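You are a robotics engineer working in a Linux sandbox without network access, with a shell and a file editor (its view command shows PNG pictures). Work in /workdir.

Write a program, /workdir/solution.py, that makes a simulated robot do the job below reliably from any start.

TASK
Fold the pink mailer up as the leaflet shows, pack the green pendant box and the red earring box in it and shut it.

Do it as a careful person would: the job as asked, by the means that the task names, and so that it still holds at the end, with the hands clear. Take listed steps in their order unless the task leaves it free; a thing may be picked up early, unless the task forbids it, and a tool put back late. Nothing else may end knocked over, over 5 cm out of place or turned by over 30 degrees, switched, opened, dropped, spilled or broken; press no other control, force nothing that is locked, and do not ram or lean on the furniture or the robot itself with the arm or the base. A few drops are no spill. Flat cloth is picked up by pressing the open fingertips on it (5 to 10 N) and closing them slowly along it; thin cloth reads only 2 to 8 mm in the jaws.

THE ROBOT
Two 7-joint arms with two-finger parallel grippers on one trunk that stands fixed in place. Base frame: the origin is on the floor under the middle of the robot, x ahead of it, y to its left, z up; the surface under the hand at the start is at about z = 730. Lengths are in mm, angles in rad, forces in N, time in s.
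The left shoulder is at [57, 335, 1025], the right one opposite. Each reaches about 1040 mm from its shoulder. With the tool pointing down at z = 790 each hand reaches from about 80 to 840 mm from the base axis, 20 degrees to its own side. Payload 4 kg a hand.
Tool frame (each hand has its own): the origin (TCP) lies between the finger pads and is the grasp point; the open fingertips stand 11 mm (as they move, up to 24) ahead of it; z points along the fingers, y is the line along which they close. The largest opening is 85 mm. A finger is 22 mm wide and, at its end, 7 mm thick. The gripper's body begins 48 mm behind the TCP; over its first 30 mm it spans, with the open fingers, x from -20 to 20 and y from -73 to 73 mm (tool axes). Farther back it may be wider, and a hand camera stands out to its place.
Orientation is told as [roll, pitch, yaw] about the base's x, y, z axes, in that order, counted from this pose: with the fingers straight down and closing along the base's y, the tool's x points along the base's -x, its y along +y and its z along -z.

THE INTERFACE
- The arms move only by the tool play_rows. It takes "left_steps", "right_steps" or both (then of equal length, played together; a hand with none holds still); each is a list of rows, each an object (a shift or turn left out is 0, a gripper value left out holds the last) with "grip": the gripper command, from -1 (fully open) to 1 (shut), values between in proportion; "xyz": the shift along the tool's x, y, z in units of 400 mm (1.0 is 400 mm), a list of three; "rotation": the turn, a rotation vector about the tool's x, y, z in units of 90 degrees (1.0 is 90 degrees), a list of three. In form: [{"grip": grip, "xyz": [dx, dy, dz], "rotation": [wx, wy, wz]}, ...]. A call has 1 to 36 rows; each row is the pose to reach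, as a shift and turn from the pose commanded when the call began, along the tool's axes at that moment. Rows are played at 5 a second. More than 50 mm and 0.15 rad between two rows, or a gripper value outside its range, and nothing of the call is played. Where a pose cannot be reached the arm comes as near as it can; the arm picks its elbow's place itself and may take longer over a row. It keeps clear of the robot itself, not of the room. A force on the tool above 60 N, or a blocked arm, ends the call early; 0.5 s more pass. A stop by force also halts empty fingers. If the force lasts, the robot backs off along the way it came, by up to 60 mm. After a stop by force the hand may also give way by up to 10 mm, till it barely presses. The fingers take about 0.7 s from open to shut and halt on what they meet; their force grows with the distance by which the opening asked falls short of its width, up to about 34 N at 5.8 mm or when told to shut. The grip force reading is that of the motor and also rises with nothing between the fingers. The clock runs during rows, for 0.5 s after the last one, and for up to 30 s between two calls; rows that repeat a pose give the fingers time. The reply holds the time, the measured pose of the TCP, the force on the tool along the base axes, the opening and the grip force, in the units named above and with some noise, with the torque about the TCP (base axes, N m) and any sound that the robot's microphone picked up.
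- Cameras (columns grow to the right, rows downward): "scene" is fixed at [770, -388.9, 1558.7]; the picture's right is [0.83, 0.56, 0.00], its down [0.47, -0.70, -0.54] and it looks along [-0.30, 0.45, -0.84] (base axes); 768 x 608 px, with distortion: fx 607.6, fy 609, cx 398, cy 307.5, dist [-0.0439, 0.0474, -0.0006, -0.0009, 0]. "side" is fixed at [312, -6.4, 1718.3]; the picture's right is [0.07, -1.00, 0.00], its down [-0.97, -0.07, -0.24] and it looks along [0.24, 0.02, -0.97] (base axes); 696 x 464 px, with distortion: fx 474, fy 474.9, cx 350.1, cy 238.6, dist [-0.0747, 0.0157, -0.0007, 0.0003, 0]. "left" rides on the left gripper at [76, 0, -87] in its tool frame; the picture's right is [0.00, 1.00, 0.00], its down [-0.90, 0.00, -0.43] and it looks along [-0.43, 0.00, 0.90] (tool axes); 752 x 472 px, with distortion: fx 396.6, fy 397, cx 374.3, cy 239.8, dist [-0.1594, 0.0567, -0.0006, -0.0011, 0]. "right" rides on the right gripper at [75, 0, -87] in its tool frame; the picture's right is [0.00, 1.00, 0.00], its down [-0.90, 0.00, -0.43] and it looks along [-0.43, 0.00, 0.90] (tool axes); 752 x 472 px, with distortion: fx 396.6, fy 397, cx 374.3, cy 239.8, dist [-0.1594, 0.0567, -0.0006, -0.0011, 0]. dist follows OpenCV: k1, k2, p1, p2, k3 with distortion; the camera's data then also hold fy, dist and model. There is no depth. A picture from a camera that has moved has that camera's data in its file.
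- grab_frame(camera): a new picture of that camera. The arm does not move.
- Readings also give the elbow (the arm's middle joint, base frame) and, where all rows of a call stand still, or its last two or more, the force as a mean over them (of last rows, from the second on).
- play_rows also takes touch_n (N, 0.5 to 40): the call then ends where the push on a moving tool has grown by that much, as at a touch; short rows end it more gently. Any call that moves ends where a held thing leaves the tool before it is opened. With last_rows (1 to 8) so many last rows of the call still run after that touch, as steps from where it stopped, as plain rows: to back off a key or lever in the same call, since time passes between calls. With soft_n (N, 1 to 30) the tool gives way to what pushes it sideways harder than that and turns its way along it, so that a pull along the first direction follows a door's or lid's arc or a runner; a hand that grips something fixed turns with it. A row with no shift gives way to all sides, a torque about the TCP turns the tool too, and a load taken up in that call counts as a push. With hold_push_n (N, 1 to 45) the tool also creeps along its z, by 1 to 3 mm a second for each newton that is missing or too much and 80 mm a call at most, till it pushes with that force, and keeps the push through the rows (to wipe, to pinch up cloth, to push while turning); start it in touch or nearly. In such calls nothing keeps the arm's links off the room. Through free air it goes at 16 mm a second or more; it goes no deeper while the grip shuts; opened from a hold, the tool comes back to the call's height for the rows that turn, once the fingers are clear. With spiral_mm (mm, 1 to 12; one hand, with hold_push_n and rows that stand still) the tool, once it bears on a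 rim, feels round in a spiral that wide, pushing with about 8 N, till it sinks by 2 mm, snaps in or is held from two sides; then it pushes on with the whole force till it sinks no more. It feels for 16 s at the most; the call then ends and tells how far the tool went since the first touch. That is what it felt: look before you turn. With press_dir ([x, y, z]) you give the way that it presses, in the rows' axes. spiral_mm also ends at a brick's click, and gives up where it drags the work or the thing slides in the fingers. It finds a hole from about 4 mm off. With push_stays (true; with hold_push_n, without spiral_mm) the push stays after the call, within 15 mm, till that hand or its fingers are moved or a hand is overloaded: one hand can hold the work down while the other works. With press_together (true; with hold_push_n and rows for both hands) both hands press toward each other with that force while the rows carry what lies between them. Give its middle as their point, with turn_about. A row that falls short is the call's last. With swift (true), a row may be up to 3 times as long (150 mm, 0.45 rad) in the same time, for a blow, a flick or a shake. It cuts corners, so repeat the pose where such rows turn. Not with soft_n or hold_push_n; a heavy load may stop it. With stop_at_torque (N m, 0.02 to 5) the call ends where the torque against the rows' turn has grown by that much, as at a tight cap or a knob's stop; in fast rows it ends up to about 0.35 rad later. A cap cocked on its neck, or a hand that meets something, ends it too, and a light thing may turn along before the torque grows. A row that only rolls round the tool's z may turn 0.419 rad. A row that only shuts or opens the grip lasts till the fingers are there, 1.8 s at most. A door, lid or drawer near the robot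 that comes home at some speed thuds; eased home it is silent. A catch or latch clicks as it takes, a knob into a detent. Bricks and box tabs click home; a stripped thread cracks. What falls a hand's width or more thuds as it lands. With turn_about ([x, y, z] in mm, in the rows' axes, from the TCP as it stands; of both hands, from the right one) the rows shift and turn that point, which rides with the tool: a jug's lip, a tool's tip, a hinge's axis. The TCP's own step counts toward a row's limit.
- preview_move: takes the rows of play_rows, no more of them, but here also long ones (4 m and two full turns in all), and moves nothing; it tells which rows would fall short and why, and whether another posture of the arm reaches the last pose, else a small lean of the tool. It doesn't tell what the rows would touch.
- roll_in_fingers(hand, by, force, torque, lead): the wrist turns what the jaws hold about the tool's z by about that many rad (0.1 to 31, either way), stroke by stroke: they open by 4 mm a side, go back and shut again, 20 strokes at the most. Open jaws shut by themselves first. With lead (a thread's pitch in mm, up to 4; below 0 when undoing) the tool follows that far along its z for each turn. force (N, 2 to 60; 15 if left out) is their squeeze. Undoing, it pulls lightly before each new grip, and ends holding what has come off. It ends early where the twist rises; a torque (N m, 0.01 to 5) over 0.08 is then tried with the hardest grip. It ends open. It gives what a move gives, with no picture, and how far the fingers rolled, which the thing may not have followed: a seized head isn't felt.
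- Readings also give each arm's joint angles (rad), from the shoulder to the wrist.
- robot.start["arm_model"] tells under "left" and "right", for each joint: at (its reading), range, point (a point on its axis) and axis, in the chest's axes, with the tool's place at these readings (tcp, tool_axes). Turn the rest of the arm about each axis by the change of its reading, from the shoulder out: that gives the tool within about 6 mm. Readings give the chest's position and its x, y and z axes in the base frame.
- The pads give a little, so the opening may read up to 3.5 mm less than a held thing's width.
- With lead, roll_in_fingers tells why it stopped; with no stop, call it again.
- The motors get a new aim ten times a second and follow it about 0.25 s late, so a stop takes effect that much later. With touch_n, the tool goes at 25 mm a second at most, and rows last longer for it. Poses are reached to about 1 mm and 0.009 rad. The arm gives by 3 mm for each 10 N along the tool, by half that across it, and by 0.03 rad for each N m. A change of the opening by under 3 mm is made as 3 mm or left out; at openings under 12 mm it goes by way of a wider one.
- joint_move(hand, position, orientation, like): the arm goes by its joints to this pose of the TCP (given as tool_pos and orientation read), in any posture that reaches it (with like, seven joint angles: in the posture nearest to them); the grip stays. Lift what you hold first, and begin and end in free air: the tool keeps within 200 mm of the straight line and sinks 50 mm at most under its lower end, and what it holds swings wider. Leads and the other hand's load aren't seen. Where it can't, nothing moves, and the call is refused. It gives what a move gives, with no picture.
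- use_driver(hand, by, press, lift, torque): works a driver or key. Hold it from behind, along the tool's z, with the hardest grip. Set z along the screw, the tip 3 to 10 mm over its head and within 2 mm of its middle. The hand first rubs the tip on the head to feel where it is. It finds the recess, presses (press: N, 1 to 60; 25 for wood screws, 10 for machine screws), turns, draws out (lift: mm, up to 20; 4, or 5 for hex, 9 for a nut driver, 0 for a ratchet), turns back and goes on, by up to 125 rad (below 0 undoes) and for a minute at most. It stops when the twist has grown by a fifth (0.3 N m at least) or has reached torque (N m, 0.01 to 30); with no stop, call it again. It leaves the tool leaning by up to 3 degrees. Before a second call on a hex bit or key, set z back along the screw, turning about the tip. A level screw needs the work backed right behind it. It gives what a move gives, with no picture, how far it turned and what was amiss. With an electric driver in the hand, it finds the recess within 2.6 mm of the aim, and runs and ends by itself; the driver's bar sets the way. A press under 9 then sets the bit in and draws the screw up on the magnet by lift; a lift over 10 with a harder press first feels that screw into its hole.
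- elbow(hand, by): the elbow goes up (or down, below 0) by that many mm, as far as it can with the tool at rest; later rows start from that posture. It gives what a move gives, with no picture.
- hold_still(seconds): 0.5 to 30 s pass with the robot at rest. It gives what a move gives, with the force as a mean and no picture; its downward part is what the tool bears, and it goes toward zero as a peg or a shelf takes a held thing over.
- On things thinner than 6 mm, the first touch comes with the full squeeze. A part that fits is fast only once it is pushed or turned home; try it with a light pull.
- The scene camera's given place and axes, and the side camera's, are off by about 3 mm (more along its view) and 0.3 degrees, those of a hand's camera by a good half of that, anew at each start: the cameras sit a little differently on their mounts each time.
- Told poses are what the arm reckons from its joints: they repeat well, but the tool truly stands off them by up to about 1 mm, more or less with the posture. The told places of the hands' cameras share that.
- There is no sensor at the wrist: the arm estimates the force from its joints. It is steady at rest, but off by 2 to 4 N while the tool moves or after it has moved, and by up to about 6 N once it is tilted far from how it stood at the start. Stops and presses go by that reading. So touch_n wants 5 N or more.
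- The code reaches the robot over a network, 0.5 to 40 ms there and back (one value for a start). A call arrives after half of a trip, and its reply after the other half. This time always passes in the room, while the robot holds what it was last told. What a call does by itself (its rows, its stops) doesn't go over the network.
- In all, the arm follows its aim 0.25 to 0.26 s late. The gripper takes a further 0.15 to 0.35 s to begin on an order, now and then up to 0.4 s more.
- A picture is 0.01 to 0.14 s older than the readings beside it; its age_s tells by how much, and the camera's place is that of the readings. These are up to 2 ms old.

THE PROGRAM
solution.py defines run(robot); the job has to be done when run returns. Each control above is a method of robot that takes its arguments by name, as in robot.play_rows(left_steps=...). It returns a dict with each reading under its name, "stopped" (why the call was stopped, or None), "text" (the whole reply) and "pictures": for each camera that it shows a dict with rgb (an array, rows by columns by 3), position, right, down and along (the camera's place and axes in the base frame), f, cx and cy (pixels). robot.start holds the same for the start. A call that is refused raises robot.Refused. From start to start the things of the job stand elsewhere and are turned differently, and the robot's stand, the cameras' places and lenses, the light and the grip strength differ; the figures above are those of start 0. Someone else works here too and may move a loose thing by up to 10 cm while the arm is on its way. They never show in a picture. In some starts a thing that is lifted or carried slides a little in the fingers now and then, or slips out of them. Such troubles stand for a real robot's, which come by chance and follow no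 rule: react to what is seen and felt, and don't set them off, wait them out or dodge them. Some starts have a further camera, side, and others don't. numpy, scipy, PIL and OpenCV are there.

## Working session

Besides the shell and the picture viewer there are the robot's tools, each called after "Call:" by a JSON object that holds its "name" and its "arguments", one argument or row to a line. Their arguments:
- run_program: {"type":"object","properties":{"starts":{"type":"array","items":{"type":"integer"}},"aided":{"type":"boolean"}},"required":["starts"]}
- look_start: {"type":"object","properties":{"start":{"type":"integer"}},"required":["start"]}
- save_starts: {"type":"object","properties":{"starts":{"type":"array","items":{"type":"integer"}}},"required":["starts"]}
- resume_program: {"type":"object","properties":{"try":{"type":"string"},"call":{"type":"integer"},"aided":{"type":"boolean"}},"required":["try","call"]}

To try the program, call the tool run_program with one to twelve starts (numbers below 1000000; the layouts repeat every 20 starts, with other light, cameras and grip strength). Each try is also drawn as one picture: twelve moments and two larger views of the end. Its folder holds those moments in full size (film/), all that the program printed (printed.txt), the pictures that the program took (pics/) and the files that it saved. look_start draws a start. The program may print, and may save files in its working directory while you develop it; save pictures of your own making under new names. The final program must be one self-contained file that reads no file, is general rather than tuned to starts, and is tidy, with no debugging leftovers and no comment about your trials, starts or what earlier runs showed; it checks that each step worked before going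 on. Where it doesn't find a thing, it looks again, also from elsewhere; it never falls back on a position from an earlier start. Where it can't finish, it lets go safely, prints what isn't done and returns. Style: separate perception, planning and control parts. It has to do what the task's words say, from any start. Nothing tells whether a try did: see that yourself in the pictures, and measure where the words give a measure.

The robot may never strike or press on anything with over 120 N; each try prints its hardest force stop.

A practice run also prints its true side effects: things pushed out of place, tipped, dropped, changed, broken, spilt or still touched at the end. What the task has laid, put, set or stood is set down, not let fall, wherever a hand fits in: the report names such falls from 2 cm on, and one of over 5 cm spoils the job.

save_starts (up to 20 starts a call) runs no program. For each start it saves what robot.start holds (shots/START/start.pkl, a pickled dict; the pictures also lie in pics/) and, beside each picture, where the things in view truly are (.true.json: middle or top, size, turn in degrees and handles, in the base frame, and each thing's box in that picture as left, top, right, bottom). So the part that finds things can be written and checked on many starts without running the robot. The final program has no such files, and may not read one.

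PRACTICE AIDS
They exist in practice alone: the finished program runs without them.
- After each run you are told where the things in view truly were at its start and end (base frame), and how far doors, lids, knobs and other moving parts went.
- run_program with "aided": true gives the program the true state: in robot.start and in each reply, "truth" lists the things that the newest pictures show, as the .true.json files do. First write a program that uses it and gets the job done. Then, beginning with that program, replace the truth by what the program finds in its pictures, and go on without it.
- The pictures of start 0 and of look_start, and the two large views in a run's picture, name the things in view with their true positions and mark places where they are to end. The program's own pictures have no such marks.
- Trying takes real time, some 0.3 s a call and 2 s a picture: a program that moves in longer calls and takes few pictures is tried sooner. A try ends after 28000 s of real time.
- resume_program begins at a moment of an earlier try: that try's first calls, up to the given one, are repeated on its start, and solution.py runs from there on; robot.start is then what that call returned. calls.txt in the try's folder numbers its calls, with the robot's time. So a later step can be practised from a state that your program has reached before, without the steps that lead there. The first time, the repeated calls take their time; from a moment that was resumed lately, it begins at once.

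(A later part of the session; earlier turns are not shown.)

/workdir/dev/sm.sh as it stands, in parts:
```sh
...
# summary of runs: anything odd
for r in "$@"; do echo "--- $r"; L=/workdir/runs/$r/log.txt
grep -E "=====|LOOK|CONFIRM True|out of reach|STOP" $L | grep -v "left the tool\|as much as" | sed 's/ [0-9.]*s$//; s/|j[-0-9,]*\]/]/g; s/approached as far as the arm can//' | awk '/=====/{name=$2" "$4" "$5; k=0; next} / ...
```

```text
truly, at the end (base frame, mm): pink mailer middle [382.0, 109.0, 731.0], turned -88.0 degrees; green pendant box middle [382.0, 144.0, 743.0], turned -88.0 degrees; pink mailer inside top [386.0, 109.0, 733.0], turned -88.0 degrees; red earring box middle [385.0, 75.0, 744.0], turned 2.0 degrees; pink mailer right wall top middle [384.0, 29.0, 796.0], turned to 93.2 degrees (shut 90.0, open 0.0); pink mailer right outer wall middle [384.0, 26.0, 764.0], turned to 89.6 degrees (shut 90.0, open 0.0); pink mailer left wall top middle [379.0, 190.0, 796.0], turned to 92.6 degrees (shut 90.0, open 0.0); pink mailer right front ear middle [353.0, 28.0, 763.0], turned to 89.5 degrees (shut 90.0, open 0.0); pink mailer right inner wall middle [384.0, 33.0, 764.0], turned to 86.2 degrees (shut 90.0, open 0.0); pink mailer right lid wing middle [385.0, 38.0, 770.0], turned to 92.3 degrees (shut 90.0, open 0.0); pink mailer right back ear middle [413.0, 30.0, 762.0], turned to 89.5 degrees (shut 90.0, open 0.0); pink mailer left front ear middle [349.0, 189.0, 763.0], turned to 89.5 degrees (shut 90.0, open 0.0); pink mailer left outer wall middle [379.0, 193.0, 764.0], turned to 89.6 degrees (shut 90.0, open 0.0); pink mailer left inner wall middle [379.0, 186.0, 764.0], turned to 86.8 degrees (shut 90.0, open 0.0); pink mailer left lid wing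 middle [381.0, 180.0, 770.0], turned to 92.4 degrees (shut 90.0, open 0.0); pink mailer left back ear middle [409.0, 190.0, 762.0], turned to 89.5 degrees (shut 90.0, open 0.0)
truly, parts that move: pink mailer back wall turns from 90 (shut) to 0 (open) degrees: -0 at the start, -0.1 to 148.4 on the way, 91.2 at the end; pink mailer left back ear turns from 90 (shut) to 0 (open) degrees: 0 at the start, -27.8 to 143.3 on the way, 89.5 at the end; pink mailer left lid wing turns from 90 (shut) to 0 (open) degrees: 0 at the start, 0 to 158.8 on the way, 92.4 at the end; pink mailer lid turns from 90 (shut) to 0 (open) degrees: -0 at the start, -4.8 to 91.4 on the way, 91.4 at the end; pink mailer left outer wall turns from 90 (shut) to 0 (open) degrees: -0 at the start, -0.1 to 90.4 on the way, 89.6 at the end; pink mailer right inner wall turns from 90 (shut) to 0 (open) degrees: 0 at the start, 0 to 109.2 on the way, 86.2 at the end; pink mailer left wall top turns from 90 (shut) to 0 (open) degrees: 0 at the start, -3.9 to 97.1 on the way, 92.6 at the end; pink mailer right back ear turns from 90 (shut) to 0 (open) degrees: 0 at the start, -27.8 to 151.2 on the way, 89.5 at the end
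Done #352 t721
back=91 flap=88 front=89 LBE=90 LFE=90 LI=87 LO=90 LS=93 LW=92 lid=91 RBE=90 RFE=90 RI=86 RO=90 RS=93 RW=92 -109,382,2

start 48: the program ran to its end; ended at 759 s after 388 calls; force stops 0; side effects: none; picture: runs/054_start48/film.png
truly, at the start (base frame, mm): pink mailer middle [495.0, 283.0, 731.0], turned -97.0 degrees; green pendant box middle [681.0, -1.0, 740.0], turned -87.0 degrees; pink mailer inside top [499.0, 283.0, 733.0], turned -97.0 degrees; red earring box middle [580.0, 16.0, 741.0], turned -99.0 degrees; yellow duster middle [420.0, -438.0, 742.0], its own corners [[521.0, -392.0, 739.0], [493.0, -459.0, 737.0], [336.0, -507.0, 731.0], [322.0, -371.0, 731.0]], 40% lying open; pink flannel middle [659.0, -423.0, 749.0], its own corners [[652.0, -442.0, 731.0], [690.0, -513.0, 731.0], [714.0, -470.0, 749.0], [582.0, -363.0, 731.0]], 23% lying open; pink mailer left outer wall middle [509.0, 398.0, 731.0], turned to -0.0 degrees (shut 90.0, open 0.0); pink mailer left wall top middle [513.0, 434.0, 731.0], turned to 0.0 degrees (shut 90.0, open 0.0); pink mailer left inner wall middle [517.0, 469.0, 731.0], turned to 0.0 degrees (shut 90.0, open 0.0); pink mailer left back ear middle [592.0, 376.0, 731.0], turned to 0.0 degrees (shut 90.0, open 0.0); pink mailer left front ear middle [423.0, 396.0, 731.0], turned to -0.0 degrees (shut 90.0, open 0.0); pink mailer front wall middle [409.0, 294.0, 731.0], turned to 0.0 degrees (shut 90.0, open 0.0); pink mailer back wall middle [581.0, 273.0, 731.0], turned to -0.0 degrees (shut 90.0, open 0.0); pink mailer left lid wing middle [676.0, 358.0, 731.0], turned to 0.0 degrees (shut 90.0, open 0.0); purple t-shirt middle [446.0, 635.0, 754.0], its own corners (two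 of the hem, then the upper outer ends) [[402.0, 657.0, 735.0], [434.0, 653.0, 736.0], [384.0, 666.0, 737.0], [477.0, 581.0, 735.0]], the middle of its top edge [454.0, 704.0, 736.0], 28% lying open; pink mailer lid middle [665.0, 262.0, 731.0], turned to -0.0 degrees (shut 90.0, open 0.0)
truly, at the end (base frame, mm): pink mailer middle [378.0, 206.0, 731.0], turned -91.0 degrees; green pendant box middle [380.0, 241.0, 743.0], turned -92.0 degrees; pink mailer inside top [382.0, 206.0, 733.0], turned -91.0 degrees; red earring box middle [379.0, 170.0, 744.0], turned 89.0 degrees; pink mailer right wall top middle [377.0, 126.0, 796.0], turned to 93.0 degrees (shut 90.0, open 0.0); pink mailer right outer wall middle [377.0, 123.0, 764.0], turned to 89.6 degrees (shut 90.0, open 0.0); pink mailer left wall top middle [380.0, 287.0, 796.0], turned to 93.5 degrees (shut 90.0, open 0.0); pink mailer right lid wing middle [378.0, 135.0, 770.0], turned to 91.1 degrees (shut 90.0, open 0.0); pink mailer right inner wall middle [377.0, 130.0, 764.0], turned to 86.4 degrees (shut 90.0, open 0.0); pink mailer right front ear middle [346.0, 127.0, 763.0], turned to 89.5 degrees (shut 90.0, open 0.0); pink mailer right back ear middle [406.0, 126.0, 762.0], turned to 89.5 degrees (shut 90.0, open 0.0); pink mailer left front ear middle [350.0, 287.0, 763.0], turned to 89.5 degrees (shut 90.0, open 0.0); pink mailer left outer wall middle [380.0, 290.0, 764.0], turned to 89.6 degrees (shut 90.0, open 0.0); pink mailer left inner wall middle [380.0, 283.0, 764.0], turned to 85.9 degrees (shut 90.0, open 0.0); pink mailer left lid wing middle [381.0, 277.0, 770.0], turned to 92.7 degrees (shut 90.0, open 0.0); pink mailer left back ear middle [410.0, 286.0, 762.0], turned to 89.5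 degrees (shut 90.0, open 0.0)
truly, parts that move: pink mailer left outer wall turns from 90 (shut) to 0 (open) degrees: -0 at the start, -0 to 90.4 on the way, 89.6 at the end; pink mailer left wall top turns from 90 (shut) to 0 (open) degrees: 0 at the start, -4.8 to 98.4 on the way, 93.5 at the end; pink mailer left inner wall turns from 90 (shut) to 0 (open) degrees: 0 at the start, 0 to 109.4 on the way, 85.9 at the end; pink mailer left back ear turns from 90 (shut) to 0 (open) degrees: 0 at the start, -32.4 to 149.9 on the way, 89.5 at the end; pink mailer left front ear turns from 90 (shut) to 0 (open) degrees: -0 at the start, -38.4 to 159 on the way, 89.5 at the end; pink mailer front wall turns from 90 (shut) to 0 (open) degrees: 0 at the start, 0 to 151.3 on the way, 89.2 at the end; pink mailer back wall turns from 90 (shut) to 0 (open) degrees: -0 at the start, -0 to 149.6 on the way, 91.2 at the end; pink mailer left lid wing turns from 90 (shut) to 0 (open) degrees: 0 at the start, 0 to 159.1 on the way, 92.7 at the end
While setting both walls upright: a pose is out of reach.
Done #386 t758
back=91 flap=88 front=89 LBE=90 LFE=90 LI=86 LO=90 LS=94 LW=93 lid=91 RBE=90 RFE=90 RI=86 RO=90 RS=93 RW=91 -206,378,-1

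start 52: the program ran to its end; ended at 744 s after 368 calls; force stops 0; side effects: none; picture: runs/054_start52/film.png
truly, at the start (base frame, mm): pink mailer middle [411.0, 173.0, 731.0], turned -97.0 degrees; green pendant box middle [640.0, -37.0, 740.0], turned -65.0 degrees; pink mailer inside top [415.0, 172.0, 733.0], turned -97.0 degrees; red earring box middle [519.0, -9.0, 741.0], turned -90.0 degrees; folded teal t-shirt middle [465.0, -151.0, 760.0], turned -89.0 degrees; folded teal t-shirt middle [473.0, -148.0, 740.0], turned -91.0 degrees; pink mailer left outer wall middle [425.0, 288.0, 731.0], turned to -0.0 degrees (shut 90.0, open 0.0); pink mailer left wall top middle [429.0, 323.0, 731.0], turned to 0.0 degrees (shut 90.0, open 0.0); pink mailer left back ear middle [508.0, 266.0, 731.0], turned to 0.0 degrees (shut 90.0, open 0.0); pink mailer left inner wall middle [433.0, 358.0, 731.0], turned to 0.0 degrees (shut 90.0, open 0.0); pink mailer right inner wall middle [390.0, -13.0, 731.0], turned to 0.0 degrees (shut 90.0, open 0.0); pink mailer left front ear middle [339.0, 285.0, 731.0], turned to -0.0 degrees (shut 90.0, open 0.0); pink mailer back wall middle [498.0, 163.0, 731.0], turned to -0.0 degrees (shut 90.0, open 0.0); pink mailer right wall top middle [394.0, 22.0, 731.0], turned to 0.0 degrees (shut 90.0, open 0.0); pink mailer left lid wing middle [593.0, 248.0, 731.0], turned to 0.0 degrees (shut 90.0, open 0.0); pink mailer right back ear middle [484.0, 60.0, 731.0], turned to 0.0 degrees (shut 90.0, open 0.0)
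truly, at the end (base frame, mm): pink mailer middle [418.0, 229.0, 731.0], turned -91.0 degrees; green pendant box middle [421.0, 265.0, 743.0], turned -90.0 degrees; pink mailer inside top [422.0, 229.0, 733.0], turned -91.0 degrees; red earring box middle [418.0, 193.0, 744.0], turned -2.0 degrees; pink mailer right wall top middle [416.0, 148.0, 796.0], turned to 92.9 degrees (shut 90.0, open 0.0); pink mailer left wall top middle [420.0, 309.0, 796.0], turned to 92.7 degrees (shut 90.0, open 0.0); pink mailer right outer wall middle [416.0, 145.0, 764.0], turned to 89.6 degrees (shut 90.0, open 0.0); pink mailer right lid wing middle [417.0, 157.0, 770.0], turned to 91.9 degrees (shut 90.0, open 0.0); pink mailer right inner wall middle [416.0, 152.0, 764.0], turned to 86.5 degrees (shut 90.0, open 0.0); pink mailer right back ear middle [445.0, 148.0, 762.0], turned to 89.5 degrees (shut 90.0, open 0.0); pink mailer right front ear middle [385.0, 149.0, 763.0], turned to 89.5 degrees (shut 90.0, open 0.0); pink mailer left front ear middle [389.0, 310.0, 763.0], turned to 89.5 degrees (shut 90.0, open 0.0); pink mailer left outer wall middle [420.0, 312.0, 764.0], turned to 89.6 degrees (shut 90.0, open 0.0); pink mailer left inner wall middle [420.0, 305.0, 764.0], turned to 86.7 degrees (shut 90.0, open 0.0); pink mailer left lid wing middle [421.0, 299.0, 770.0], turned to 93.3 degrees (shut 90.0, open 0.0); pink mailer left back ear middle [449.0, 308.0, 762.0], turned to 89.5 degrees (shut 90.0, open 0.0)
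truly, parts that move: pink mailer left outer wall turns from 90 (shut) to 0 (open) degrees: -0 at the start, -0 to 90.3 on the way, 89.6 at the end; pink mailer left wall top turns from 90 (shut) to 0 (open) degrees: 0 at the start, -5.1 to 97.8 on the way, 92.7 at the end; pink mailer left back ear turns from 90 (shut) to 0 (open) degrees: 0 at the start, -27.7 to 145.8 on the way, 89.5 at the end; pink mailer left inner wall turns from 90 (shut) to 0 (open) degrees: 0 at the start, 0 to 109.1 on the way, 86.7 at the end; pink mailer right inner wall turns from 90 (shut) to 0 (open) degrees: 0 at the start, 0 to 109 on the way, 86.5 at the end; pink mailer left front ear turns from 90 (shut) to 0 (open) degrees: -0 at the start, -40.8 to 156.4 on the way, 89.5 at the end; pink mailer back wall turns from 90 (shut) to 0 (open) degrees: -0 at the start, -0 to 148 on the way, 91.2 at the end; pink mailer right wall top turns from 90 (shut) to 0 (open) degrees: 0 at the start, -5 to 100.5 on the way, 92.9 at the end
Done #366 t743
back=91 flap=88 front=89 LBE=90 LFE=90 LI=87 LO=90 LS=93 LW=93 lid=91 RBE=90 RFE=90 RI=86 RO=90 RS=93 RW=92 -229,418,-1

start 54: the program ran to its end; ended at 748 s after 373 calls; force stops 0; side effects: none; picture: runs/054_start54/film.png
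truly, at the start (base frame, mm): pink mailer middle [411.0, 156.0, 731.0], turned -110.0 degrees; green pendant box middle [628.0, -97.0, 740.0], turned -84.0 degrees; pink mailer inside top [415.0, 154.0, 733.0], turned -110.0 degrees; red earring box middle [542.0, -78.0, 741.0], turned -119.0 degrees; folded teal t-shirt middle [465.0, -252.0, 760.0], turned -89.0 degrees; pink mailer right lid wing middle [541.0, 8.0, 731.0], turned to 0.0 degrees (shut 90.0, open 0.0); folded teal t-shirt middle [473.0, -248.0, 740.0], turned -91.0 degrees; pink mailer right back ear middle [457.0, 29.0, 731.0], turned to 0.0 degrees (shut 90.0, open 0.0); pink mailer left outer wall middle [450.0, 265.0, 731.0], turned to -0.0 degrees (shut 90.0, open 0.0); pink mailer left wall top middle [462.0, 299.0, 731.0], turned to 0.0 degrees (shut 90.0, open 0.0); pink mailer left back ear middle [526.0, 225.0, 731.0], turned to 0.0 degrees (shut 90.0, open 0.0); pink mailer left inner wall middle [474.0, 332.0, 731.0], turned to 0.0 degrees (shut 90.0, open 0.0); pink mailer right inner wall middle [349.0, -21.0, 731.0], turned to 0.0 degrees (shut 90.0, open 0.0); pink mailer right wall top middle [361.0, 13.0, 731.0], turned to 0.0 degrees (shut 90.0, open 0.0); pink mailer lid middle [573.0, 98.0, 731.0], turned to -0.0 degrees (shut 90.0, open 0.0); pink mailer tuck flap middle [649.0, 71.0, 731.0], turned to -0.0 degrees (shut 90.0, open 0.0)
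truly, at the end (base frame, mm): pink mailer middle [403.0, 127.0, 731.0], turned -92.0 degrees; green pendant box middle [407.0, 164.0, 743.0], turned -93.0 degrees; pink mailer inside top [407.0, 127.0, 733.0], turned -92.0 degrees; red earring box middle [403.0, 93.0, 744.0], turned -93.0 degrees; pink mailer right wall top middle [400.0, 47.0, 796.0], turned to 92.9 degrees (shut 90.0, open 0.0); pink mailer right outer wall middle [400.0, 44.0, 764.0], turned to 89.6 degrees (shut 90.0, open 0.0); pink mailer left wall top middle [406.0, 208.0, 796.0], turned to 92.6 degrees (shut 90.0, open 0.0); pink mailer right lid wing middle [402.0, 56.0, 770.0], turned to 90.3 degrees (shut 90.0, open 0.0); pink mailer right inner wall middle [401.0, 51.0, 764.0], turned to 86.5 degrees (shut 90.0, open 0.0); pink mailer right back ear middle [430.0, 46.0, 762.0], turned to 89.5 degrees (shut 90.0, open 0.0); pink mailer right front ear middle [370.0, 49.0, 763.0], turned to 89.5 degrees (shut 90.0, open 0.0); pink mailer left front ear middle [376.0, 209.0, 763.0], turned to 89.5 degrees (shut 90.0, open 0.0); pink mailer left outer wall middle [406.0, 211.0, 764.0], turned to 89.6 degrees (shut 90.0, open 0.0); pink mailer left inner wall middle [406.0, 204.0, 764.0], turned to 86.7 degrees (shut 90.0, open 0.0); pink mailer left lid wing middle [407.0, 198.0, 770.0], turned to 92.5 degrees (shut 90.0, open 0.0); pink mailer left back ear middle [436.0, 206.0, 762.0], turned to 89.5 degrees (shut 90.0, open 0.0)
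truly, parts that move: pink mailer right lid wing turns from 90 (shut) to 0 (open) degrees: 0 at the start, -0.3 to 155.9 on the way, 90.3 at the end; pink mailer right back ear turns from 90 (shut) to 0 (open) degrees: 0 at the start, -28.6 to 150.8 on the way, 89.5 at the end; pink mailer left outer wall turns from 90 (shut) to 0 (open) degrees: -0 at the start, -0 to 90.4 on the way, 89.6 at the end; pink mailer left wall top turns from 90 (shut) to 0 (open) degrees: 0 at the start, -5.2 to 98.3 on the way, 92.6 at the end; pink mailer left back ear turns from 90 (shut) to 0 (open) degrees: 0 at the start, -28.6 to 143.8 on the way, 89.5 at the end; pink mailer left inner wall turns from 90 (shut) to 0 (open) degrees: 0 at the start, 0 to 110.3 on the way, 86.7 at the end; pink mailer right inner wall turns from 90 (shut) to 0 (open) degrees: 0 at the start, 0 to 108.6 on the way, 86.5 at the end; pink mailer right wall top turns from 90 (shut) to 0 (open) degrees: 0 at the start, -5.1 to 99.2 on the way, 92.9 at the end
Done #371 t748
back=91 flap=88 front=89 LBE=90 LFE=90 LI=87 LO=90 LS=93 LW=92 lid=91 RBE=90 RFE=90 RI=86 RO=90 RS=93 RW=90 -127,403,-2

start 55: the program ran to its end; ended at 745 s after 387 calls; force stops 0; side effects: none; picture: runs/054_start55/film.png
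truly, at the start (base frame, mm): pink mailer middle [429.0, 189.0, 731.0], turned -119.0 degrees; green pendant box middle [641.0, -98.0, 740.0], turned -109.0 degrees; pink mailer inside top [432.0, 187.0, 733.0], turned -119.0 degrees; red earring box middle [490.0, -103.0, 741.0], turned -91.0 degrees; folded teal t-shirt middle [465.0, -252.0, 760.0], turned -89.0 degrees; folded teal t-shirt middle [473.0, -248.0, 740.0], turned -91.0 degrees; pink mailer left inner wall middle [520.0, 352.0, 731.0], turned to 0.0 degrees (shut 90.0, open 0.0); pink mailer left wall top middle [503.0, 321.0, 731.0], turned to 0.0 degrees (shut 90.0, open 0.0); pink mailer left outer wall middle [485.0, 290.0, 731.0], turned to -0.0 degrees (shut 90.0, open 0.0); pink mailer left back ear middle [554.0, 237.0, 731.0], turned to 0.0 degrees (shut 90.0, open 0.0); pink mailer left front ear middle [405.0, 321.0, 731.0], turned to -0.0 degrees (shut 90.0, open 0.0); blue t-shirt middle [588.0, 552.0, 757.0], its own corners (two of the hem, then the upper outer ends) [[636.0, 607.0, 769.0], [638.0, 456.0, 736.0], [492.0, 537.0, 735.0], [619.0, 626.0, 761.0]], the middle of its top edge [633.0, 618.0, 736.0], 25% lying open; shirt tray middle [490.0, 544.0, 750.0], turned -90.0 degrees; pink mailer right lid wing middle [531.0, 21.0, 731.0], turned to 0.0 degrees (shut 90.0, open 0.0); pink mailer left lid wing middle [625.0, 188.0, 731.0], turned to 0.0 degrees (shut 90.0, open 0.0); purple t-shirt middle [396.0, 535.0, 754.0], its own corners (two of the hem, then the upper outer ends) [[352.0, 557.0, 735.0], [384.0, 553.0, 736.0], [334.0, 566.0, 737.0], [427.0, 481.0, 735.0]], the middle of its top edge [404.0, 604.0, 736.0], 28% lying open
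truly, at the end (base frame, mm): pink mailer middle [414.0, 123.0, 731.0], turned -91.0 degrees; green pendant box middle [414.0, 154.0, 743.0], turned -91.0 degrees; pink mailer inside top [418.0, 123.0, 733.0], turned -91.0 degrees; pink mailer right wall top middle [412.0, 43.0, 796.0], turned to 92.9 degrees (shut 90.0, open 0.0); pink mailer left wall top middle [415.0, 203.0, 796.0], turned to 93.4 degrees (shut 90.0, open 0.0); pink mailer right outer wall middle [412.0, 40.0, 764.0], turned to 89.6 degrees (shut 90.0, open 0.0); pink mailer right lid wing middle [414.0, 51.0, 770.0], turned to 90.3 degrees (shut 90.0, open 0.0); pink mailer right inner wall middle [412.0, 47.0, 764.0], turned to 86.5 degrees (shut 90.0, open 0.0); pink mailer left outer wall middle [415.0, 207.0, 764.0], turned to 89.6 degrees (shut 90.0, open 0.0); pink mailer left inner wall middle [415.0, 199.0, 764.0], turned to 85.9 degrees (shut 90.0, open 0.0); pink mailer left lid wing middle [416.0, 194.0, 770.0], turned to 93.4 degrees (shut 90.0, open 0.0); folded teal t-shirt middle [465.0, -252.0, 760.0], turned -89.0 degrees; folded teal t-shirt middle [473.0, -248.0, 740.0], turned -91.0 degrees; pink mailer lid middle [414.0, 123.0, 794.0], turned to 91.3 degrees (shut 90.0, open 0.0); pink mailer front wall middle [359.0, 124.0, 764.0], turned to 89.2 degrees (shut 90.0, open 0.0); pink mailer tuck flap middle [362.0, 124.0, 763.0], turned to 88.3 degrees (shut 90.0, open 0.0)
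truly, parts that move: pink mailer left inner wall turns from 90 (shut) to 0 (open) degrees: 0 at the start, -0.3 to 108.9 on the way, 85.9 at the end; pink mailer left wall top turns from 90 (shut) to 0 (open) degrees: 0 at the start, -5.1 to 100.8 on the way, 93.4 at the end; pink mailer left outer wall turns from 90 (shut) to 0 (open) degrees: -0 at the start, -0 to 90.4 on the way, 89.6 at the end; pink mailer left back ear turns from 90 (shut) to 0 (open) degrees: 0 at the start, -27.9 to 144.1 on the way, 89.5 at the end; pink mailer left front ear turns from 90 (shut) to 0 (open) degrees: -0 at the start, -39.9 to 157.1 on the way, 89.5 at the end; pink mailer right lid wing turns from 90 (shut) to 0 (open) degrees: 0 at the start, -0.4 to 154.9 on the way, 90.3 at the end; pink mailer left lid wing turns from 90 (shut) to 0 (open) degrees: 0 at the start, 0 to 160.1 on the way, 93.4 at the end; pink mailer right back ear turns from 90 (shut) to 0 (open) degrees: 0 at the start, -27.9 to 148.9 on the way, 89.5 at the end
While packing the green pendant box: stopped in row 10 (right hand): the held thing left the tool.
While packing the green pendant box: the green pendant box is not where it was.
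Done #385 t744
back=91 flap=88 front=89 LBE=90 LFE=90 LI=86 LO=90 LS=93 LW=93 lid=91 RBE=90 RFE=90 RI=86 RO=90 RS=93 RW=90 -123,414,-1

start 56: the program ran to its end; ended at 845 s after 424 calls; force stops 0; side effects: none; picture: runs/054_start56/film.png
truly, at the start (base frame, mm): pink mailer middle [543.0, 122.0, 731.0], turned -102.0 degrees; green pendant box middle [734.0, -193.0, 740.0], turned -95.0 degrees; pink mailer inside top [547.0, 121.0, 733.0], turned -102.0 degrees; red earring box middle [609.0, -150.0, 741.0], turned -97.0 degrees; pink mailer left front ear middle [481.0, 241.0, 731.0], turned to -0.0 degrees (shut 90.0, open 0.0); pink mailer front wall middle [459.0, 140.0, 731.0], turned to 0.0 degrees (shut 90.0, open 0.0); pink mailer left outer wall middle [567.0, 236.0, 731.0], turned to -0.0 degrees (shut 90.0, open 0.0); pink mailer left wall top middle [574.0, 271.0, 731.0], turned to 0.0 degrees (shut 90.0, open 0.0); folded teal t-shirt middle [565.0, -302.0, 760.0], turned -89.0 degrees; pink mailer left inner wall middle [581.0, 305.0, 731.0], turned to 0.0 degrees (shut 90.0, open 0.0); pink mailer left back ear middle [648.0, 207.0, 731.0], turned to 0.0 degrees (shut 90.0, open 0.0); pink mailer back wall middle [628.0, 105.0, 731.0], turned to -0.0 degrees (shut 90.0, open 0.0); folded teal t-shirt middle [573.0, -298.0, 740.0], turned -91.0 degrees; pink mailer right front ear middle [439.0, 38.0, 731.0], turned to -0.0 degrees (shut 90.0, open 0.0); pink mailer right outer wall middle [520.0, 9.0, 731.0], turned to -0.0 degrees (shut 90.0, open 0.0); pink mailer right back ear middle [606.0, 3.0, 731.0], turned to 0.0 degrees (shut 90.0, open 0.0)
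truly, at the end (base frame, mm): pink mailer middle [439.0, 61.0, 731.0], turned -89.0 degrees; green pendant box middle [441.0, 96.0, 743.0], turned -88.0 degrees; pink mailer inside top [443.0, 62.0, 733.0], turned -89.0 degrees; red earring box middle [444.0, 27.0, 744.0], turned 2.0 degrees; pink mailer tuck flap middle [471.0, 62.0, 916.0], turned to 59.4 degrees (shut 90.0, open 0.0); pink mailer right lid wing middle [497.0, -33.0, 849.0], turned to 0.2 degrees (shut 90.0, open 0.0); pink mailer left lid wing middle [479.0, 154.0, 849.0], turned to 33.3 degrees (shut 90.0, open 0.0); pink mailer lid middle [494.0, 63.0, 849.0], turned to -0.8 degrees (shut 90.0, open 0.0); pink mailer right wall top middle [441.0, -19.0, 796.0], turned to 92.9 degrees (shut 90.0, open 0.0); pink mailer left wall top middle [438.0, 142.0, 796.0], turned to 92.5 degrees (shut 90.0, open 0.0); pink mailer right outer wall middle [441.0, -22.0, 764.0], turned to 89.6 degrees (shut 90.0, open 0.0); pink mailer right front ear middle [411.0, -19.0, 763.0], turned to 89.5 degrees (shut 90.0, open 0.0); pink mailer right inner wall middle [441.0, -15.0, 764.0], turned to 86.4 degrees (shut 90.0, open 0.0); pink mailer right back ear middle [471.0, -18.0, 763.0], turned to 89.5 degrees (shut 90.0, open 0.0); pink mailer left front ear middle [407.0, 141.0, 763.0], turned to 89.5 degrees (shut 90.0, open 0.0); pink mailer left outer wall middle [438.0, 145.0, 764.0], turned to 89.6 degrees (shut 90.0, open 0.0)
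truly, parts that move: pink mailer left front ear turns from 90 (shut) to 0 (open) degrees: -0 at the start, -40.4 to 157.1 on the way, 89.5 at the end; pink mailer front wall turns from 90 (shut) to 0 (open) degrees: 0 at the start, 0 to 151.9 on the way, 89.9 at the end; pink mailer left outer wall turns from 90 (shut) to 0 (open) degrees: -0 at the start, -0.2 to 90.4 on the way, 89.6 at the end; pink mailer left wall top turns from 90 (shut) to 0 (open) degrees: 0 at the start, -5.7 to 94.2 on the way, 92.5 at the end; pink mailer left inner wall turns from 90 (shut) to 0 (open) degrees: 0 at the start, 0 to 110 on the way, 86.9 at the end; pink mailer left back ear turns from 90 (shut) to 0 (open) degrees: 0 at the start, -25.5 to 146.6 on the way, 89.5 at the end; pink mailer back wall turns from 90 (shut) to 0 (open) degrees: -0 at the start, -0 to 147.2 on the way, 89.9 at the end; pink mailer right front ear turns from 90 (shut) to 0 (open) degrees: -0 at the start, -40.4 to 156.1 on the way, 89.5 at the end
While folding the flap and the left wing: a pose is out of reach.
While folding the flap and the left wing: a pose is out of reach.
While folding the flap and the left wing: a pose is out of reach.
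While folding the flap and the left wing: a pose is out of reach.
While folding the flap and the left wing: a pose is out of reach.
While folding the flap and the left wing: a pose is out of reach.
While folding the flap and the left wing: a pose is out of reach.
While folding the flap and the left wing: a pose is out of reach.
Stopped: folding the flap and the left wing did not work. #422 t845
back=90 flap=59 front=90 LBE=90 LFE=90 LI=87 LO=90 LS=92 LW=33 lid=-1 RBE=90 RFE=90 RI=86 RO=90 RS=93 RW=0 -61,439,1

start 57: the program ran to its end; ended at 735 s after 375 calls; force stops 0; side effects: none; picture: runs/054_start57/film.png
truly, at the start (base frame, mm): pink mailer middle [368.0, 122.0, 731.0], turned -120.0 degrees; green pendant box middle [641.0, -136.0, 740.0], turned -96.0 degrees; pink mailer inside top [371.0, 120.0, 733.0], turned -120.0 degrees; red earring box middle [502.0, -151.0, 741.0], turned -109.0 degrees; pink mailer left back ear middle [493.0, 170.0, 731.0], turned to 0.0 degrees (shut 90.0, open 0.0); folded teal t-shirt middle [465.0, -301.0, 760.0], turned -89.0 degrees; pink mailer left lid wing middle [564.0, 121.0, 731.0], turned to 0.0 degrees (shut 90.0, open 0.0); pink mailer left outer wall middle [425.0, 223.0, 731.0], turned to -0.0 degrees (shut 90.0, open 0.0); pink mailer left wall top middle [443.0, 254.0, 731.0], turned to 0.0 degrees (shut 90.0, open 0.0); pink mailer left inner wall middle [460.0, 285.0, 731.0], turned to 0.0 degrees (shut 90.0, open 0.0); folded teal t-shirt middle [473.0, -298.0, 740.0], turned -91.0 degrees; pink mailer back wall middle [443.0, 79.0, 731.0], turned to -0.0 degrees (shut 90.0, open 0.0); pink mailer lid middle [517.0, 37.0, 731.0], turned to -0.0 degrees (shut 90.0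, open 0.0); pink mailer left front ear middle [345.0, 254.0, 731.0], turned to -0.0 degrees (shut 90.0, open 0.0); pink mailer tuck flap middle [587.0, -3.0, 731.0], turned to -0.0 degrees (shut 90.0, open 0.0); pink mailer front wall middle [293.0, 165.0, 731.0], turned to 0.0 degrees (shut 90.0, open 0.0)
truly, at the end (base frame, mm): pink mailer middle [400.0, 67.0, 731.0], turned -90.0 degrees; green pendant box middle [403.0, 103.0, 743.0], turned -91.0 degrees; pink mailer inside top [404.0, 67.0, 733.0], turned -90.0 degrees; red earring box middle [402.0, 29.0, 744.0], turned 0.0 degrees; pink mailer right wall top middle [400.0, -13.0, 796.0], turned to 92.9 degrees (shut 90.0, open 0.0); pink mailer left wall top middle [401.0, 147.0, 796.0], turned to 92.6 degrees (shut 90.0, open 0.0); pink mailer right outer wall middle [400.0, -17.0, 764.0], turned to 89.6 degrees (shut 90.0, open 0.0); pink mailer right lid wing middle [401.0, -5.0, 770.0], turned to 89.7 degrees (shut 90.0, open 0.0); pink mailer right front ear middle [369.0, -13.0, 763.0], turned to 89.5 degrees (shut 90.0, open 0.0); pink mailer right inner wall middle [400.0, -10.0, 764.0], turned to 86.5 degrees (shut 90.0, open 0.0); pink mailer right back ear middle [429.0, -13.0, 762.0], turned to 89.5 degrees (shut 90.0, open 0.0); pink mailer left front ear middle [370.0, 147.0, 763.0], turned to 89.5 degrees (shut 90.0, open 0.0); pink mailer left outer wall middle [401.0, 150.0, 764.0], turned to 89.6 degrees (shut 90.0, open 0.0); pink mailer left inner wall middle [401.0, 143.0, 764.0], turned to 86.7 degrees (shut 90.0, open 0.0); pink mailer left lid wing middle [402.0, 137.0, 770.0], turned to 93.8 degrees (shut 90.0, open 0.0); pink mailer left back ear middle [430.0, 147.0, 762.0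], turned to 89.5 degrees (shut 90.0, open 0.0)
truly, parts that move: pink mailer left back ear turns from 90 (shut) to 0 (open) degrees: 0 at the start, -29.8 to 140.7 on the way, 89.5 at the end; pink mailer left lid wing turns from 90 (shut) to 0 (open) degrees: 0 at the start, 0 to 161.2 on the way, 93.8 at the end; pink mailer left outer wall turns from 90 (shut) to 0 (open) degrees: -0 at the start, -0 to 90.5 on the way, 89.6 at the end; pink mailer left wall top turns from 90 (shut) to 0 (open) degrees: 0 at the start, -0.1 to 98.7 on the way, 92.6 at the end; pink mailer left inner wall turns from 90 (shut) to 0 (open) degrees: 0 at the start, 0 to 110.3 on the way, 86.7 at the end; pink mailer back wall turns from 90 (shut) to 0 (open) degrees: -0 at the start, -0 to 148.9 on the way, 91.2 at the end; pink mailer lid turns from 90 (shut) to 0 (open) degrees: -0 at the start, -4.4 to 91.4 on the way, 91.4 at the end; pink mailer left front ear turns from 90 (shut) to 0 (open) degrees: -0 at the start, -34 to 162.1 on the way, 89.5 at the end
Done #373 t734
back=91 flap=88 front=89 LBE=90 LFE=90 LI=87 LO=90 LS=93 LW=94 lid=91 RBE=90 RFE=90 RI=86 RO=90 RS=93 RW=90 -67,400,0

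start 58: the program ran to its end; ended at 731 s after 370 calls; force stops 0; side effects: none; picture: runs/054_start58/film.png
truly, at the start (base frame, mm): pink mailer middle [426.0, 125.0, 731.0], turned -84.0 degrees; green pendant box middle [702.0, -121.0, 740.0], turned -113.0 degrees; pink mailer inside top [430.0, 125.0, 733.0], turned -84.0 degrees; red earring box middle [562.0, -76.0, 741.0], turned -82.0 degrees; pink mailer left back ear middle [500.0, 237.0, 731.0], turned to 0.0 degrees (shut 90.0, open 0.0); pink mailer left outer wall middle [414.0, 240.0, 731.0], turned to -0.0 degrees (shut 90.0, open 0.0); folded teal t-shirt middle [515.0, -252.0, 760.0], turned -89.0 degrees; pink mailer left wall top middle [410.0, 276.0, 731.0], turned to 0.0 degrees (shut 90.0, open 0.0); pink mailer left lid wing middle [586.0, 238.0, 731.0], turned to 0.0 degrees (shut 90.0, open 0.0); pink mailer back wall middle [512.0, 134.0, 731.0], turned to -0.0 degrees (shut 90.0, open 0.0); pink mailer left inner wall middle [406.0, 311.0, 731.0], turned to 0.0 degrees (shut 90.0, open 0.0); folded teal t-shirt middle [523.0, -248.0, 740.0], turned -91.0 degrees; pink mailer lid middle [596.0, 143.0, 731.0], turned to -0.0 degrees (shut 90.0, open 0.0); pink mailer left front ear middle [330.0, 219.0, 731.0], turned to -0.0 degrees (shut 90.0, open 0.0); pink mailer front wall middle [340.0, 116.0, 731.0], turned to 0.0 degrees (shut 90.0, open 0.0); pink mailer right inner wall middle [445.0, -61.0, 731.0], turned to 0.0 degrees (shut 90.0, open 0.0)
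truly, at the end (base frame, mm): pink mailer middle [396.0, 105.0, 731.0], turned -90.0 degrees; green pendant box middle [400.0, 141.0, 743.0], turned -89.0 degrees; pink mailer inside top [400.0, 105.0, 733.0], turned -90.0 degrees; red earring box middle [402.0, 70.0, 744.0], turned 0.0 degrees; pink mailer right wall top middle [396.0, 25.0, 796.0], turned to 92.9 degrees (shut 90.0, open 0.0); pink mailer right outer wall middle [396.0, 21.0, 764.0], turned to 89.6 degrees (shut 90.0, open 0.0); pink mailer left wall top middle [395.0, 185.0, 796.0], turned to 92.9 degrees (shut 90.0, open 0.0); pink mailer right front ear middle [366.0, 24.0, 763.0], turned to 89.5 degrees (shut 90.0, open 0.0); pink mailer right inner wall middle [396.0, 28.0, 764.0], turned to 86.5 degrees (shut 90.0, open 0.0); pink mailer right lid wing middle [398.0, 34.0, 770.0], turned to 93.7 degrees (shut 90.0, open 0.0); pink mailer right back ear middle [426.0, 25.0, 762.0], turned to 89.5 degrees (shut 90.0, open 0.0); pink mailer left front ear middle [364.0, 185.0, 763.0], turned to 89.5 degrees (shut 90.0, open 0.0); pink mailer left outer wall middle [395.0, 188.0, 764.0], turned to 89.6 degrees (shut 90.0, open 0.0); pink mailer left inner wall middle [395.0, 181.0, 764.0], turned to 86.5 degrees (shut 90.0, open 0.0); pink mailer left lid wing middle [396.0, 176.0, 770.0], turned to 92.5 degrees (shut 90.0, open 0.0); pink mailer left back ear middle [424.0, 185.0, 762.0], turned to 89.5 degrees (shut 90.0, open 0.0)
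truly, parts that move: pink mailer left back ear turns from 90 (shut) to 0 (open) degrees: 0 at the start, -27.6 to 147.3 on the way, 89.5 at the end; pink mailer left outer wall turns from 90 (shut) to 0 (open) degrees: -0 at the start, -0.2 to 90.4 on the way, 89.6 at the end; pink mailer left wall top turns from 90 (shut) to 0 (open) degrees: 0 at the start, -3.3 to 94.4 on the way, 92.9 at the end; pink mailer left lid wing turns from 90 (shut) to 0 (open) degrees: 0 at the start, 0 to 158.6 on the way, 92.5 at the end; pink mailer back wall turns from 90 (shut) to 0 (open) degrees: -0 at the start, -0 to 147.9 on the way, 91.2 at the end; pink mailer left inner wall turns from 90 (shut) to 0 (open) degrees: 0 at the start, 0 to 110.8 on the way, 86.5 at the end; pink mailer lid turns from 90 (shut) to 0 (open) degrees: -0 at the start, -4.9 to 91.4 on the way, 91.4 at the end; pink mailer left front ear turns from 90 (shut) to 0 (open) degrees: -0 at the start, -41.4 to 151.8 on the way, 89.5 at the end
Done #368 t730
back=91 flap=88 front=89 LBE=90 LFE=90 LI=86 LO=90 LS=93 LW=92 lid=91 RBE=90 RFE=90 RI=86 RO=90 RS=93 RW=94 -105,396,0

start 25: the program ran to its end; ended at 748 s after 372 calls; force stops 0; side effects: none; picture: runs/054_start25/film.png
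truly, at the start (base frame, mm): pink mailer middle [342.0, 219.0, 731.0], turned -117.0 degrees; green pendant box middle [581.0, -44.0, 740.0], turned -64.0 degrees; pink mailer inside top [346.0, 217.0, 733.0], turned -117.0 degrees; red earring box middle [498.0, -37.0, 741.0], turned -88.0 degrees; pink mailer left inner wall middle [427.0, 386.0, 731.0], turned to 0.0 degrees (shut 90.0, open 0.0); pink mailer left wall top middle [411.0, 354.0, 731.0], turned to 0.0 degrees (shut 90.0, open 0.0); blue t-shirt middle [538.0, 602.0, 757.0], its own corners (two of the hem, then the upper outer ends) [[586.0, 657.0, 769.0], [588.0, 506.0, 736.0], [442.0, 587.0, 735.0], [569.0, 676.0, 761.0]], the middle of its top edge [583.0, 668.0, 736.0], 25% lying open; pink mailer left back ear middle [465.0, 273.0, 731.0], turned to 0.0 degrees (shut 90.0, open 0.0); folded teal t-shirt middle [415.0, -202.0, 760.0], turned -89.0 degrees; pink mailer left outer wall middle [394.0, 322.0, 731.0], turned to -0.0 degrees (shut 90.0, open 0.0); pink mailer right lid wing middle [451.0, 56.0, 731.0], turned to 0.0 degrees (shut 90.0, open 0.0); folded teal t-shirt middle [423.0, -198.0, 740.0], turned -91.0 degrees; shirt tray middle [440.0, 594.0, 750.0], turned -90.0 degrees; pink mailer left lid wing middle [538.0, 227.0, 731.0], turned to 0.0 degrees (shut 90.0, open 0.0); pink mailer right back ear middle [371.0, 88.0, 731.0], turned to 0.0 degrees (shut 90.0, open 0.0); pink mailer left front ear middle [313.0, 350.0, 731.0], turned to -0.0 degrees (shut 90.0, open 0.0)
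truly, at the end (base frame, mm): pink mailer middle [420.0, 172.0, 731.0], turned -92.0 degrees; green pendant box middle [426.0, 207.0, 743.0], turned -91.0 degrees; pink mailer inside top [424.0, 172.0, 733.0], turned -92.0 degrees; red earring box middle [425.0, 136.0, 744.0], turned -92.0 degrees; pink mailer right wall top middle [418.0, 92.0, 796.0], turned to 93.0 degrees (shut 90.0, open 0.0); pink mailer left wall top middle [423.0, 252.0, 796.0], turned to 92.7 degrees (shut 90.0, open 0.0); pink mailer right outer wall middle [418.0, 89.0, 764.0], turned to 89.6 degrees (shut 90.0, open 0.0); pink mailer right inner wall middle [418.0, 96.0, 764.0], turned to 86.4 degrees (shut 90.0, open 0.0); pink mailer right lid wing middle [420.0, 102.0, 770.0], turned to 94.3 degrees (shut 90.0, open 0.0); pink mailer right back ear middle [448.0, 91.0, 762.0], turned to 89.5 degrees (shut 90.0, open 0.0); pink mailer right front ear middle [388.0, 93.0, 763.0], turned to 89.5 degrees (shut 90.0, open 0.0); pink mailer left front ear middle [392.0, 253.0, 763.0], turned to 89.5 degrees (shut 90.0, open 0.0); pink mailer left outer wall middle [423.0, 256.0, 764.0], turned to 89.6 degrees (shut 90.0, open 0.0); pink mailer left inner wall middle [422.0, 249.0, 764.0], turned to 86.7 degrees (shut 90.0, open 0.0); pink mailer left lid wing middle [424.0, 243.0, 770.0], turned to 93.2 degrees (shut 90.0, open 0.0); pink mailer left back ear middle [452.0, 251.0, 762.0], turned to 89.5 degrees (shut 90.0, open 0.0)
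truly, parts that move: pink mailer left inner wall turns from 90 (shut) to 0 (open) degrees: 0 at the start, 0 to 109 on the way, 86.7 at the end; pink mailer left wall top turns from 90 (shut) to 0 (open) degrees: 0 at the start, -5 to 94.3 on the way, 92.7 at the end; pink mailer left back ear turns from 90 (shut) to 0 (open) degrees: 0 at the start, -25.4 to 146.6 on the way, 89.5 at the end; pink mailer left outer wall turns from 90 (shut) to 0 (open) degrees: -0 at the start, -0 to 90.4 on the way, 89.6 at the end; pink mailer right lid wing turns from 90 (shut) to 0 (open) degrees: 0 at the start, -0.3 to 161.7 on the way, 94.3 at the end; pink mailer left lid wing turns from 90 (shut) to 0 (open) degrees: 0 at the start, 0 to 159.6 on the way, 93.2 at the end; pink mailer right back ear turns from 90 (shut) to 0 (open) degrees: 0 at the start, -25.4 to 155.3 on the way, 89.5 at the end; pink mailer left front ear turns from 90 (shut) to 0 (open) degrees: -0 at the start, -44.5 to 154.6 on the way, 89.5 at the end
Done #370 t747
back=91 flap=88 front=89 LBE=90 LFE=90 LI=87 LO=90 LS=93 LW=93 lid=91 RBE=90 RFE=90 RI=86 RO=90 RS=93 RW=94 -172,420,-2

start 29: the program ran to its end; ended at 682 s after 334 calls; force stops 0; side effects: none; picture: runs/054_start29/film.png
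truly, at the start (base frame, mm): pink mailer middle [467.0, 170.0, 731.0], turned -85.0 degrees; green pendant box middle [726.0, -92.0, 740.0], turned -112.0 degrees; pink mailer inside top [471.0, 170.0, 733.0], turned -85.0 degrees; red earring box middle [585.0, -79.0, 741.0], turned -104.0 degrees; folded teal t-shirt middle [565.0, -252.0, 760.0], turned -89.0 degrees; folded teal t-shirt middle [573.0, -248.0, 740.0], turned -91.0 degrees; pink mailer right inner wall middle [484.0, -17.0, 731.0], turned to 0.0 degrees (shut 90.0, open 0.0); pink mailer left wall top middle [453.0, 321.0, 731.0], turned to 0.0 degrees (shut 90.0, open 0.0); pink mailer left outer wall middle [456.0, 285.0, 731.0], turned to -0.0 degrees (shut 90.0, open 0.0); pink mailer left inner wall middle [450.0, 356.0, 731.0], turned to 0.0 degrees (shut 90.0, open 0.0); pink mailer left front ear middle [373.0, 265.0, 731.0], turned to -0.0 degrees (shut 90.0, open 0.0); pink mailer right wall top middle [481.0, 19.0, 731.0], turned to 0.0 degrees (shut 90.0, open 0.0); pink mailer left back ear middle [542.0, 281.0, 731.0], turned to 0.0 degrees (shut 90.0, open 0.0); pink mailer right outer wall middle [478.0, 54.0, 731.0], turned to -0.0 degrees (shut 90.0, open 0.0); pink mailer front wall middle [381.0, 162.0, 731.0], turned to 0.0 degrees (shut 90.0, open 0.0); pink mailer back wall middle [553.0, 178.0, 731.0], turned to -0.0 degrees (shut 90.0, open 0.0)
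truly, at the end (base frame, mm): pink mailer middle [425.0, 116.0, 731.0], turned -91.0 degrees; green pendant box middle [429.0, 152.0, 743.0], turned -91.0 degrees; pink mailer inside top [429.0, 115.0, 733.0], turned -91.0 degrees; red earring box middle [428.0, 80.0, 744.0], turned -92.0 degrees; pink mailer right wall top middle [424.0, 35.0, 796.0], turned to 93.1 degrees (shut 90.0, open 0.0); pink mailer left wall top middle [426.0, 196.0, 796.0], turned to 92.7 degrees (shut 90.0, open 0.0); pink mailer right outer wall middle [424.0, 32.0, 764.0], turned to 89.6 degrees (shut 90.0, open 0.0); pink mailer right lid wing middle [425.0, 44.0, 770.0], turned to 91.8 degrees (shut 90.0, open 0.0); pink mailer right inner wall middle [424.0, 39.0, 764.0], turned to 86.3 degrees (shut 90.0, open 0.0); pink mailer right back ear middle [453.0, 35.0, 762.0], turned to 89.5 degrees (shut 90.0, open 0.0); pink mailer right front ear middle [393.0, 36.0, 763.0], turned to 89.5 degrees (shut 90.0, open 0.0); pink mailer left front ear middle [396.0, 196.0, 763.0], turned to 89.5 degrees (shut 90.0, open 0.0); pink mailer left outer wall middle [426.0, 199.0, 764.0], turned to 89.6 degrees (shut 90.0, open 0.0); pink mailer left inner wall middle [426.0, 192.0, 764.0], turned to 86.6 degrees (shut 90.0, open 0.0); pink mailer left lid wing middle [428.0, 187.0, 770.0], turned to 91.2 degrees (shut 90.0, open 0.0); pink mailer left back ear middle [456.0, 195.0, 762.0], turned to 89.5 degrees (shut 90.0, open 0.0)
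truly, parts that move: pink mailer right inner wall turns from 90 (shut) to 0 (open) degrees: 0 at the start, 0 to 108.9 on the way, 86.3 at the end; pink mailer left wall top turns from 90 (shut) to 0 (open) degrees: 0 at the start, -5.6 to 97.3 on the way, 92.7 at the end; pink mailer left outer wall turns from 90 (shut) to 0 (open) degrees: -0 at the start, -0.1 to 90.4 on the way, 89.6 at the end; pink mailer left inner wall turns from 90 (shut) to 0 (open) degrees: 0 at the start, 0 to 109.2 on the way, 86.6 at the end; pink mailer left front ear turns from 90 (shut) to 0 (open) degrees: -0 at the start, -37.9 to 156.6 on the way, 89.5 at the end; pink mailer right wall top turns from 90 (shut) to 0 (open) degrees: 0 at the start, -6 to 99.3 on the way, 93.1 at the end; pink mailer left back ear turns from 90 (shut) to 0 (open) degrees: 0 at the start, -27.8 to 152.4 on the way, 89.5 at the end; pink mailer right outer wall turns from 90 (shut) to 0 (open) degrees: -0 at the start, -0.1 to 90.4 on the way, 89.6 at the end
Done #332 t682
back=91 flap=88 front=89 LBE=90 LFE=90 LI=87 LO=90 LS=93 LW=91 lid=91 RBE=90 RFE=90 RI=86 RO=90 RS=93 RW=92 -116,425,-1
```

```bash
cd /workdir/dev
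grep "^A " ../runs/054_*/log.txt | sed 's/.*start//; s/\/log.txt//' | tr '\n' ' '; echo; grep -h "out of reach" ../runs/054_start56/log.txt | head -4 | cut -c1-330; echo; grep "out of reach" ../runs/054_start*/log.txt | grep -v start56 | sed 's/.*054_//' | cut -c1-330; grep -c "unwind:.* L\[.* R\[" ../runs/054_*/log.txt | sed 's/.*start//; s/\/log.txt//' | tr '\n' ' '
```

```text
25:A [-170.  380.    0.] B [-170.  422.    0.] 29:A [-116.  410.    0.] B [-116.  440.    0.] 40:A [-62. 380.   0.] B [-62. 410.   0.] 42:A [-38. 410.   0.] B [-38. 440.   0.] 47:A [-110.  380.    0.] B [-110.  398.    0.] 48:A [-206.  380.    0.] B [-206.  386.    0.] 52:A [-230.  380.    0.] B [-230.  428.    0.] 54:A [-128.  380.    0.] B [-128.  422.    0.] 55:A [-122.  380.    0.] B [-122.  422.    0.] 56:A [-62. 410.   0.] B [-62. 440.   0.] 57:A [-68. 380.   0.] B [-68. 416.   0.] 58:A [-110.  380.    0.] B [-110.  404.    0.] 
#301 t607 fold_flap_and_left_wing:1414/push_round L[-99,34,110|-0,1,-1|w0|j-175,-56,-141,116,-77,96,175] LW=52 @g-97,429,3 z13 ['left hand out of reach, approached as far as the arm can: row 10 (row 10: joint 1, 7 at its end (1 is at the s']
#303 t610 recover:1199/back_out L[-147,31,138|3,0,0|w0|j-175,-57,-130,112,-73,106,176] LW=24 @g-98,431,2 z13 ['left hand out of reach, approached as far as the arm can: row 7 (row 7: joint 1, 7 at its end (1 is at the sho']
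#315 t636 fold_flap_and_left_wing:1414/push_round L[-100,31,112|0,-0,0|w0|j-175,-55,-141,117,-78,96,175] LW=54 @p-61,430,3 @g-96,431,4 z13 @r-28,435,94 z14 ['left hand out of reach, approached as far as the arm can: row 10 (row 10: joint 1, 7 at its end (1 is at the s']
#317 t638 recover:1199/back_out L[-147,29,139|2,-2,1|w0|j-175,-56,-130,114,-73,106,176] LW=27 @g-97,433,3 z13 ['left hand out of reach, approached as far as the arm can: row 7 (row 7: joint 1, 7 at its end (1 is at the sho']

start48/log.txt:#91 t163 overbend_walls:1316 L[46,-134,60|-1,-1,-0|w0|j-114,-30,-121,145,-69,40,52] R[143,-3,7|-2,-1,40|w85|j66,54,43,116,-98,54,-44]  ['left hand out of reach, approached as far as the arm can: row 3 (row 3: the arm would meet the other arm; shor']
start48/log.txt:#112 t201 overbend_walls:1316 L[47,-132,48|1,-1,1|w0|j-103,-61,-86,145,-74,80,66] R[143,-2,6|-0,-1,40|w85|j52,48,22,116,-93,37,-42]  ['left hand out of reach, approached as far as the arm can: row 4 (row 4: joint 4 at its end (1 is at the should']
25:5 29:3 40:2 42:2 47:4 48:3 52:4 54:4 55:3 56:1 57:2 58:3 
```

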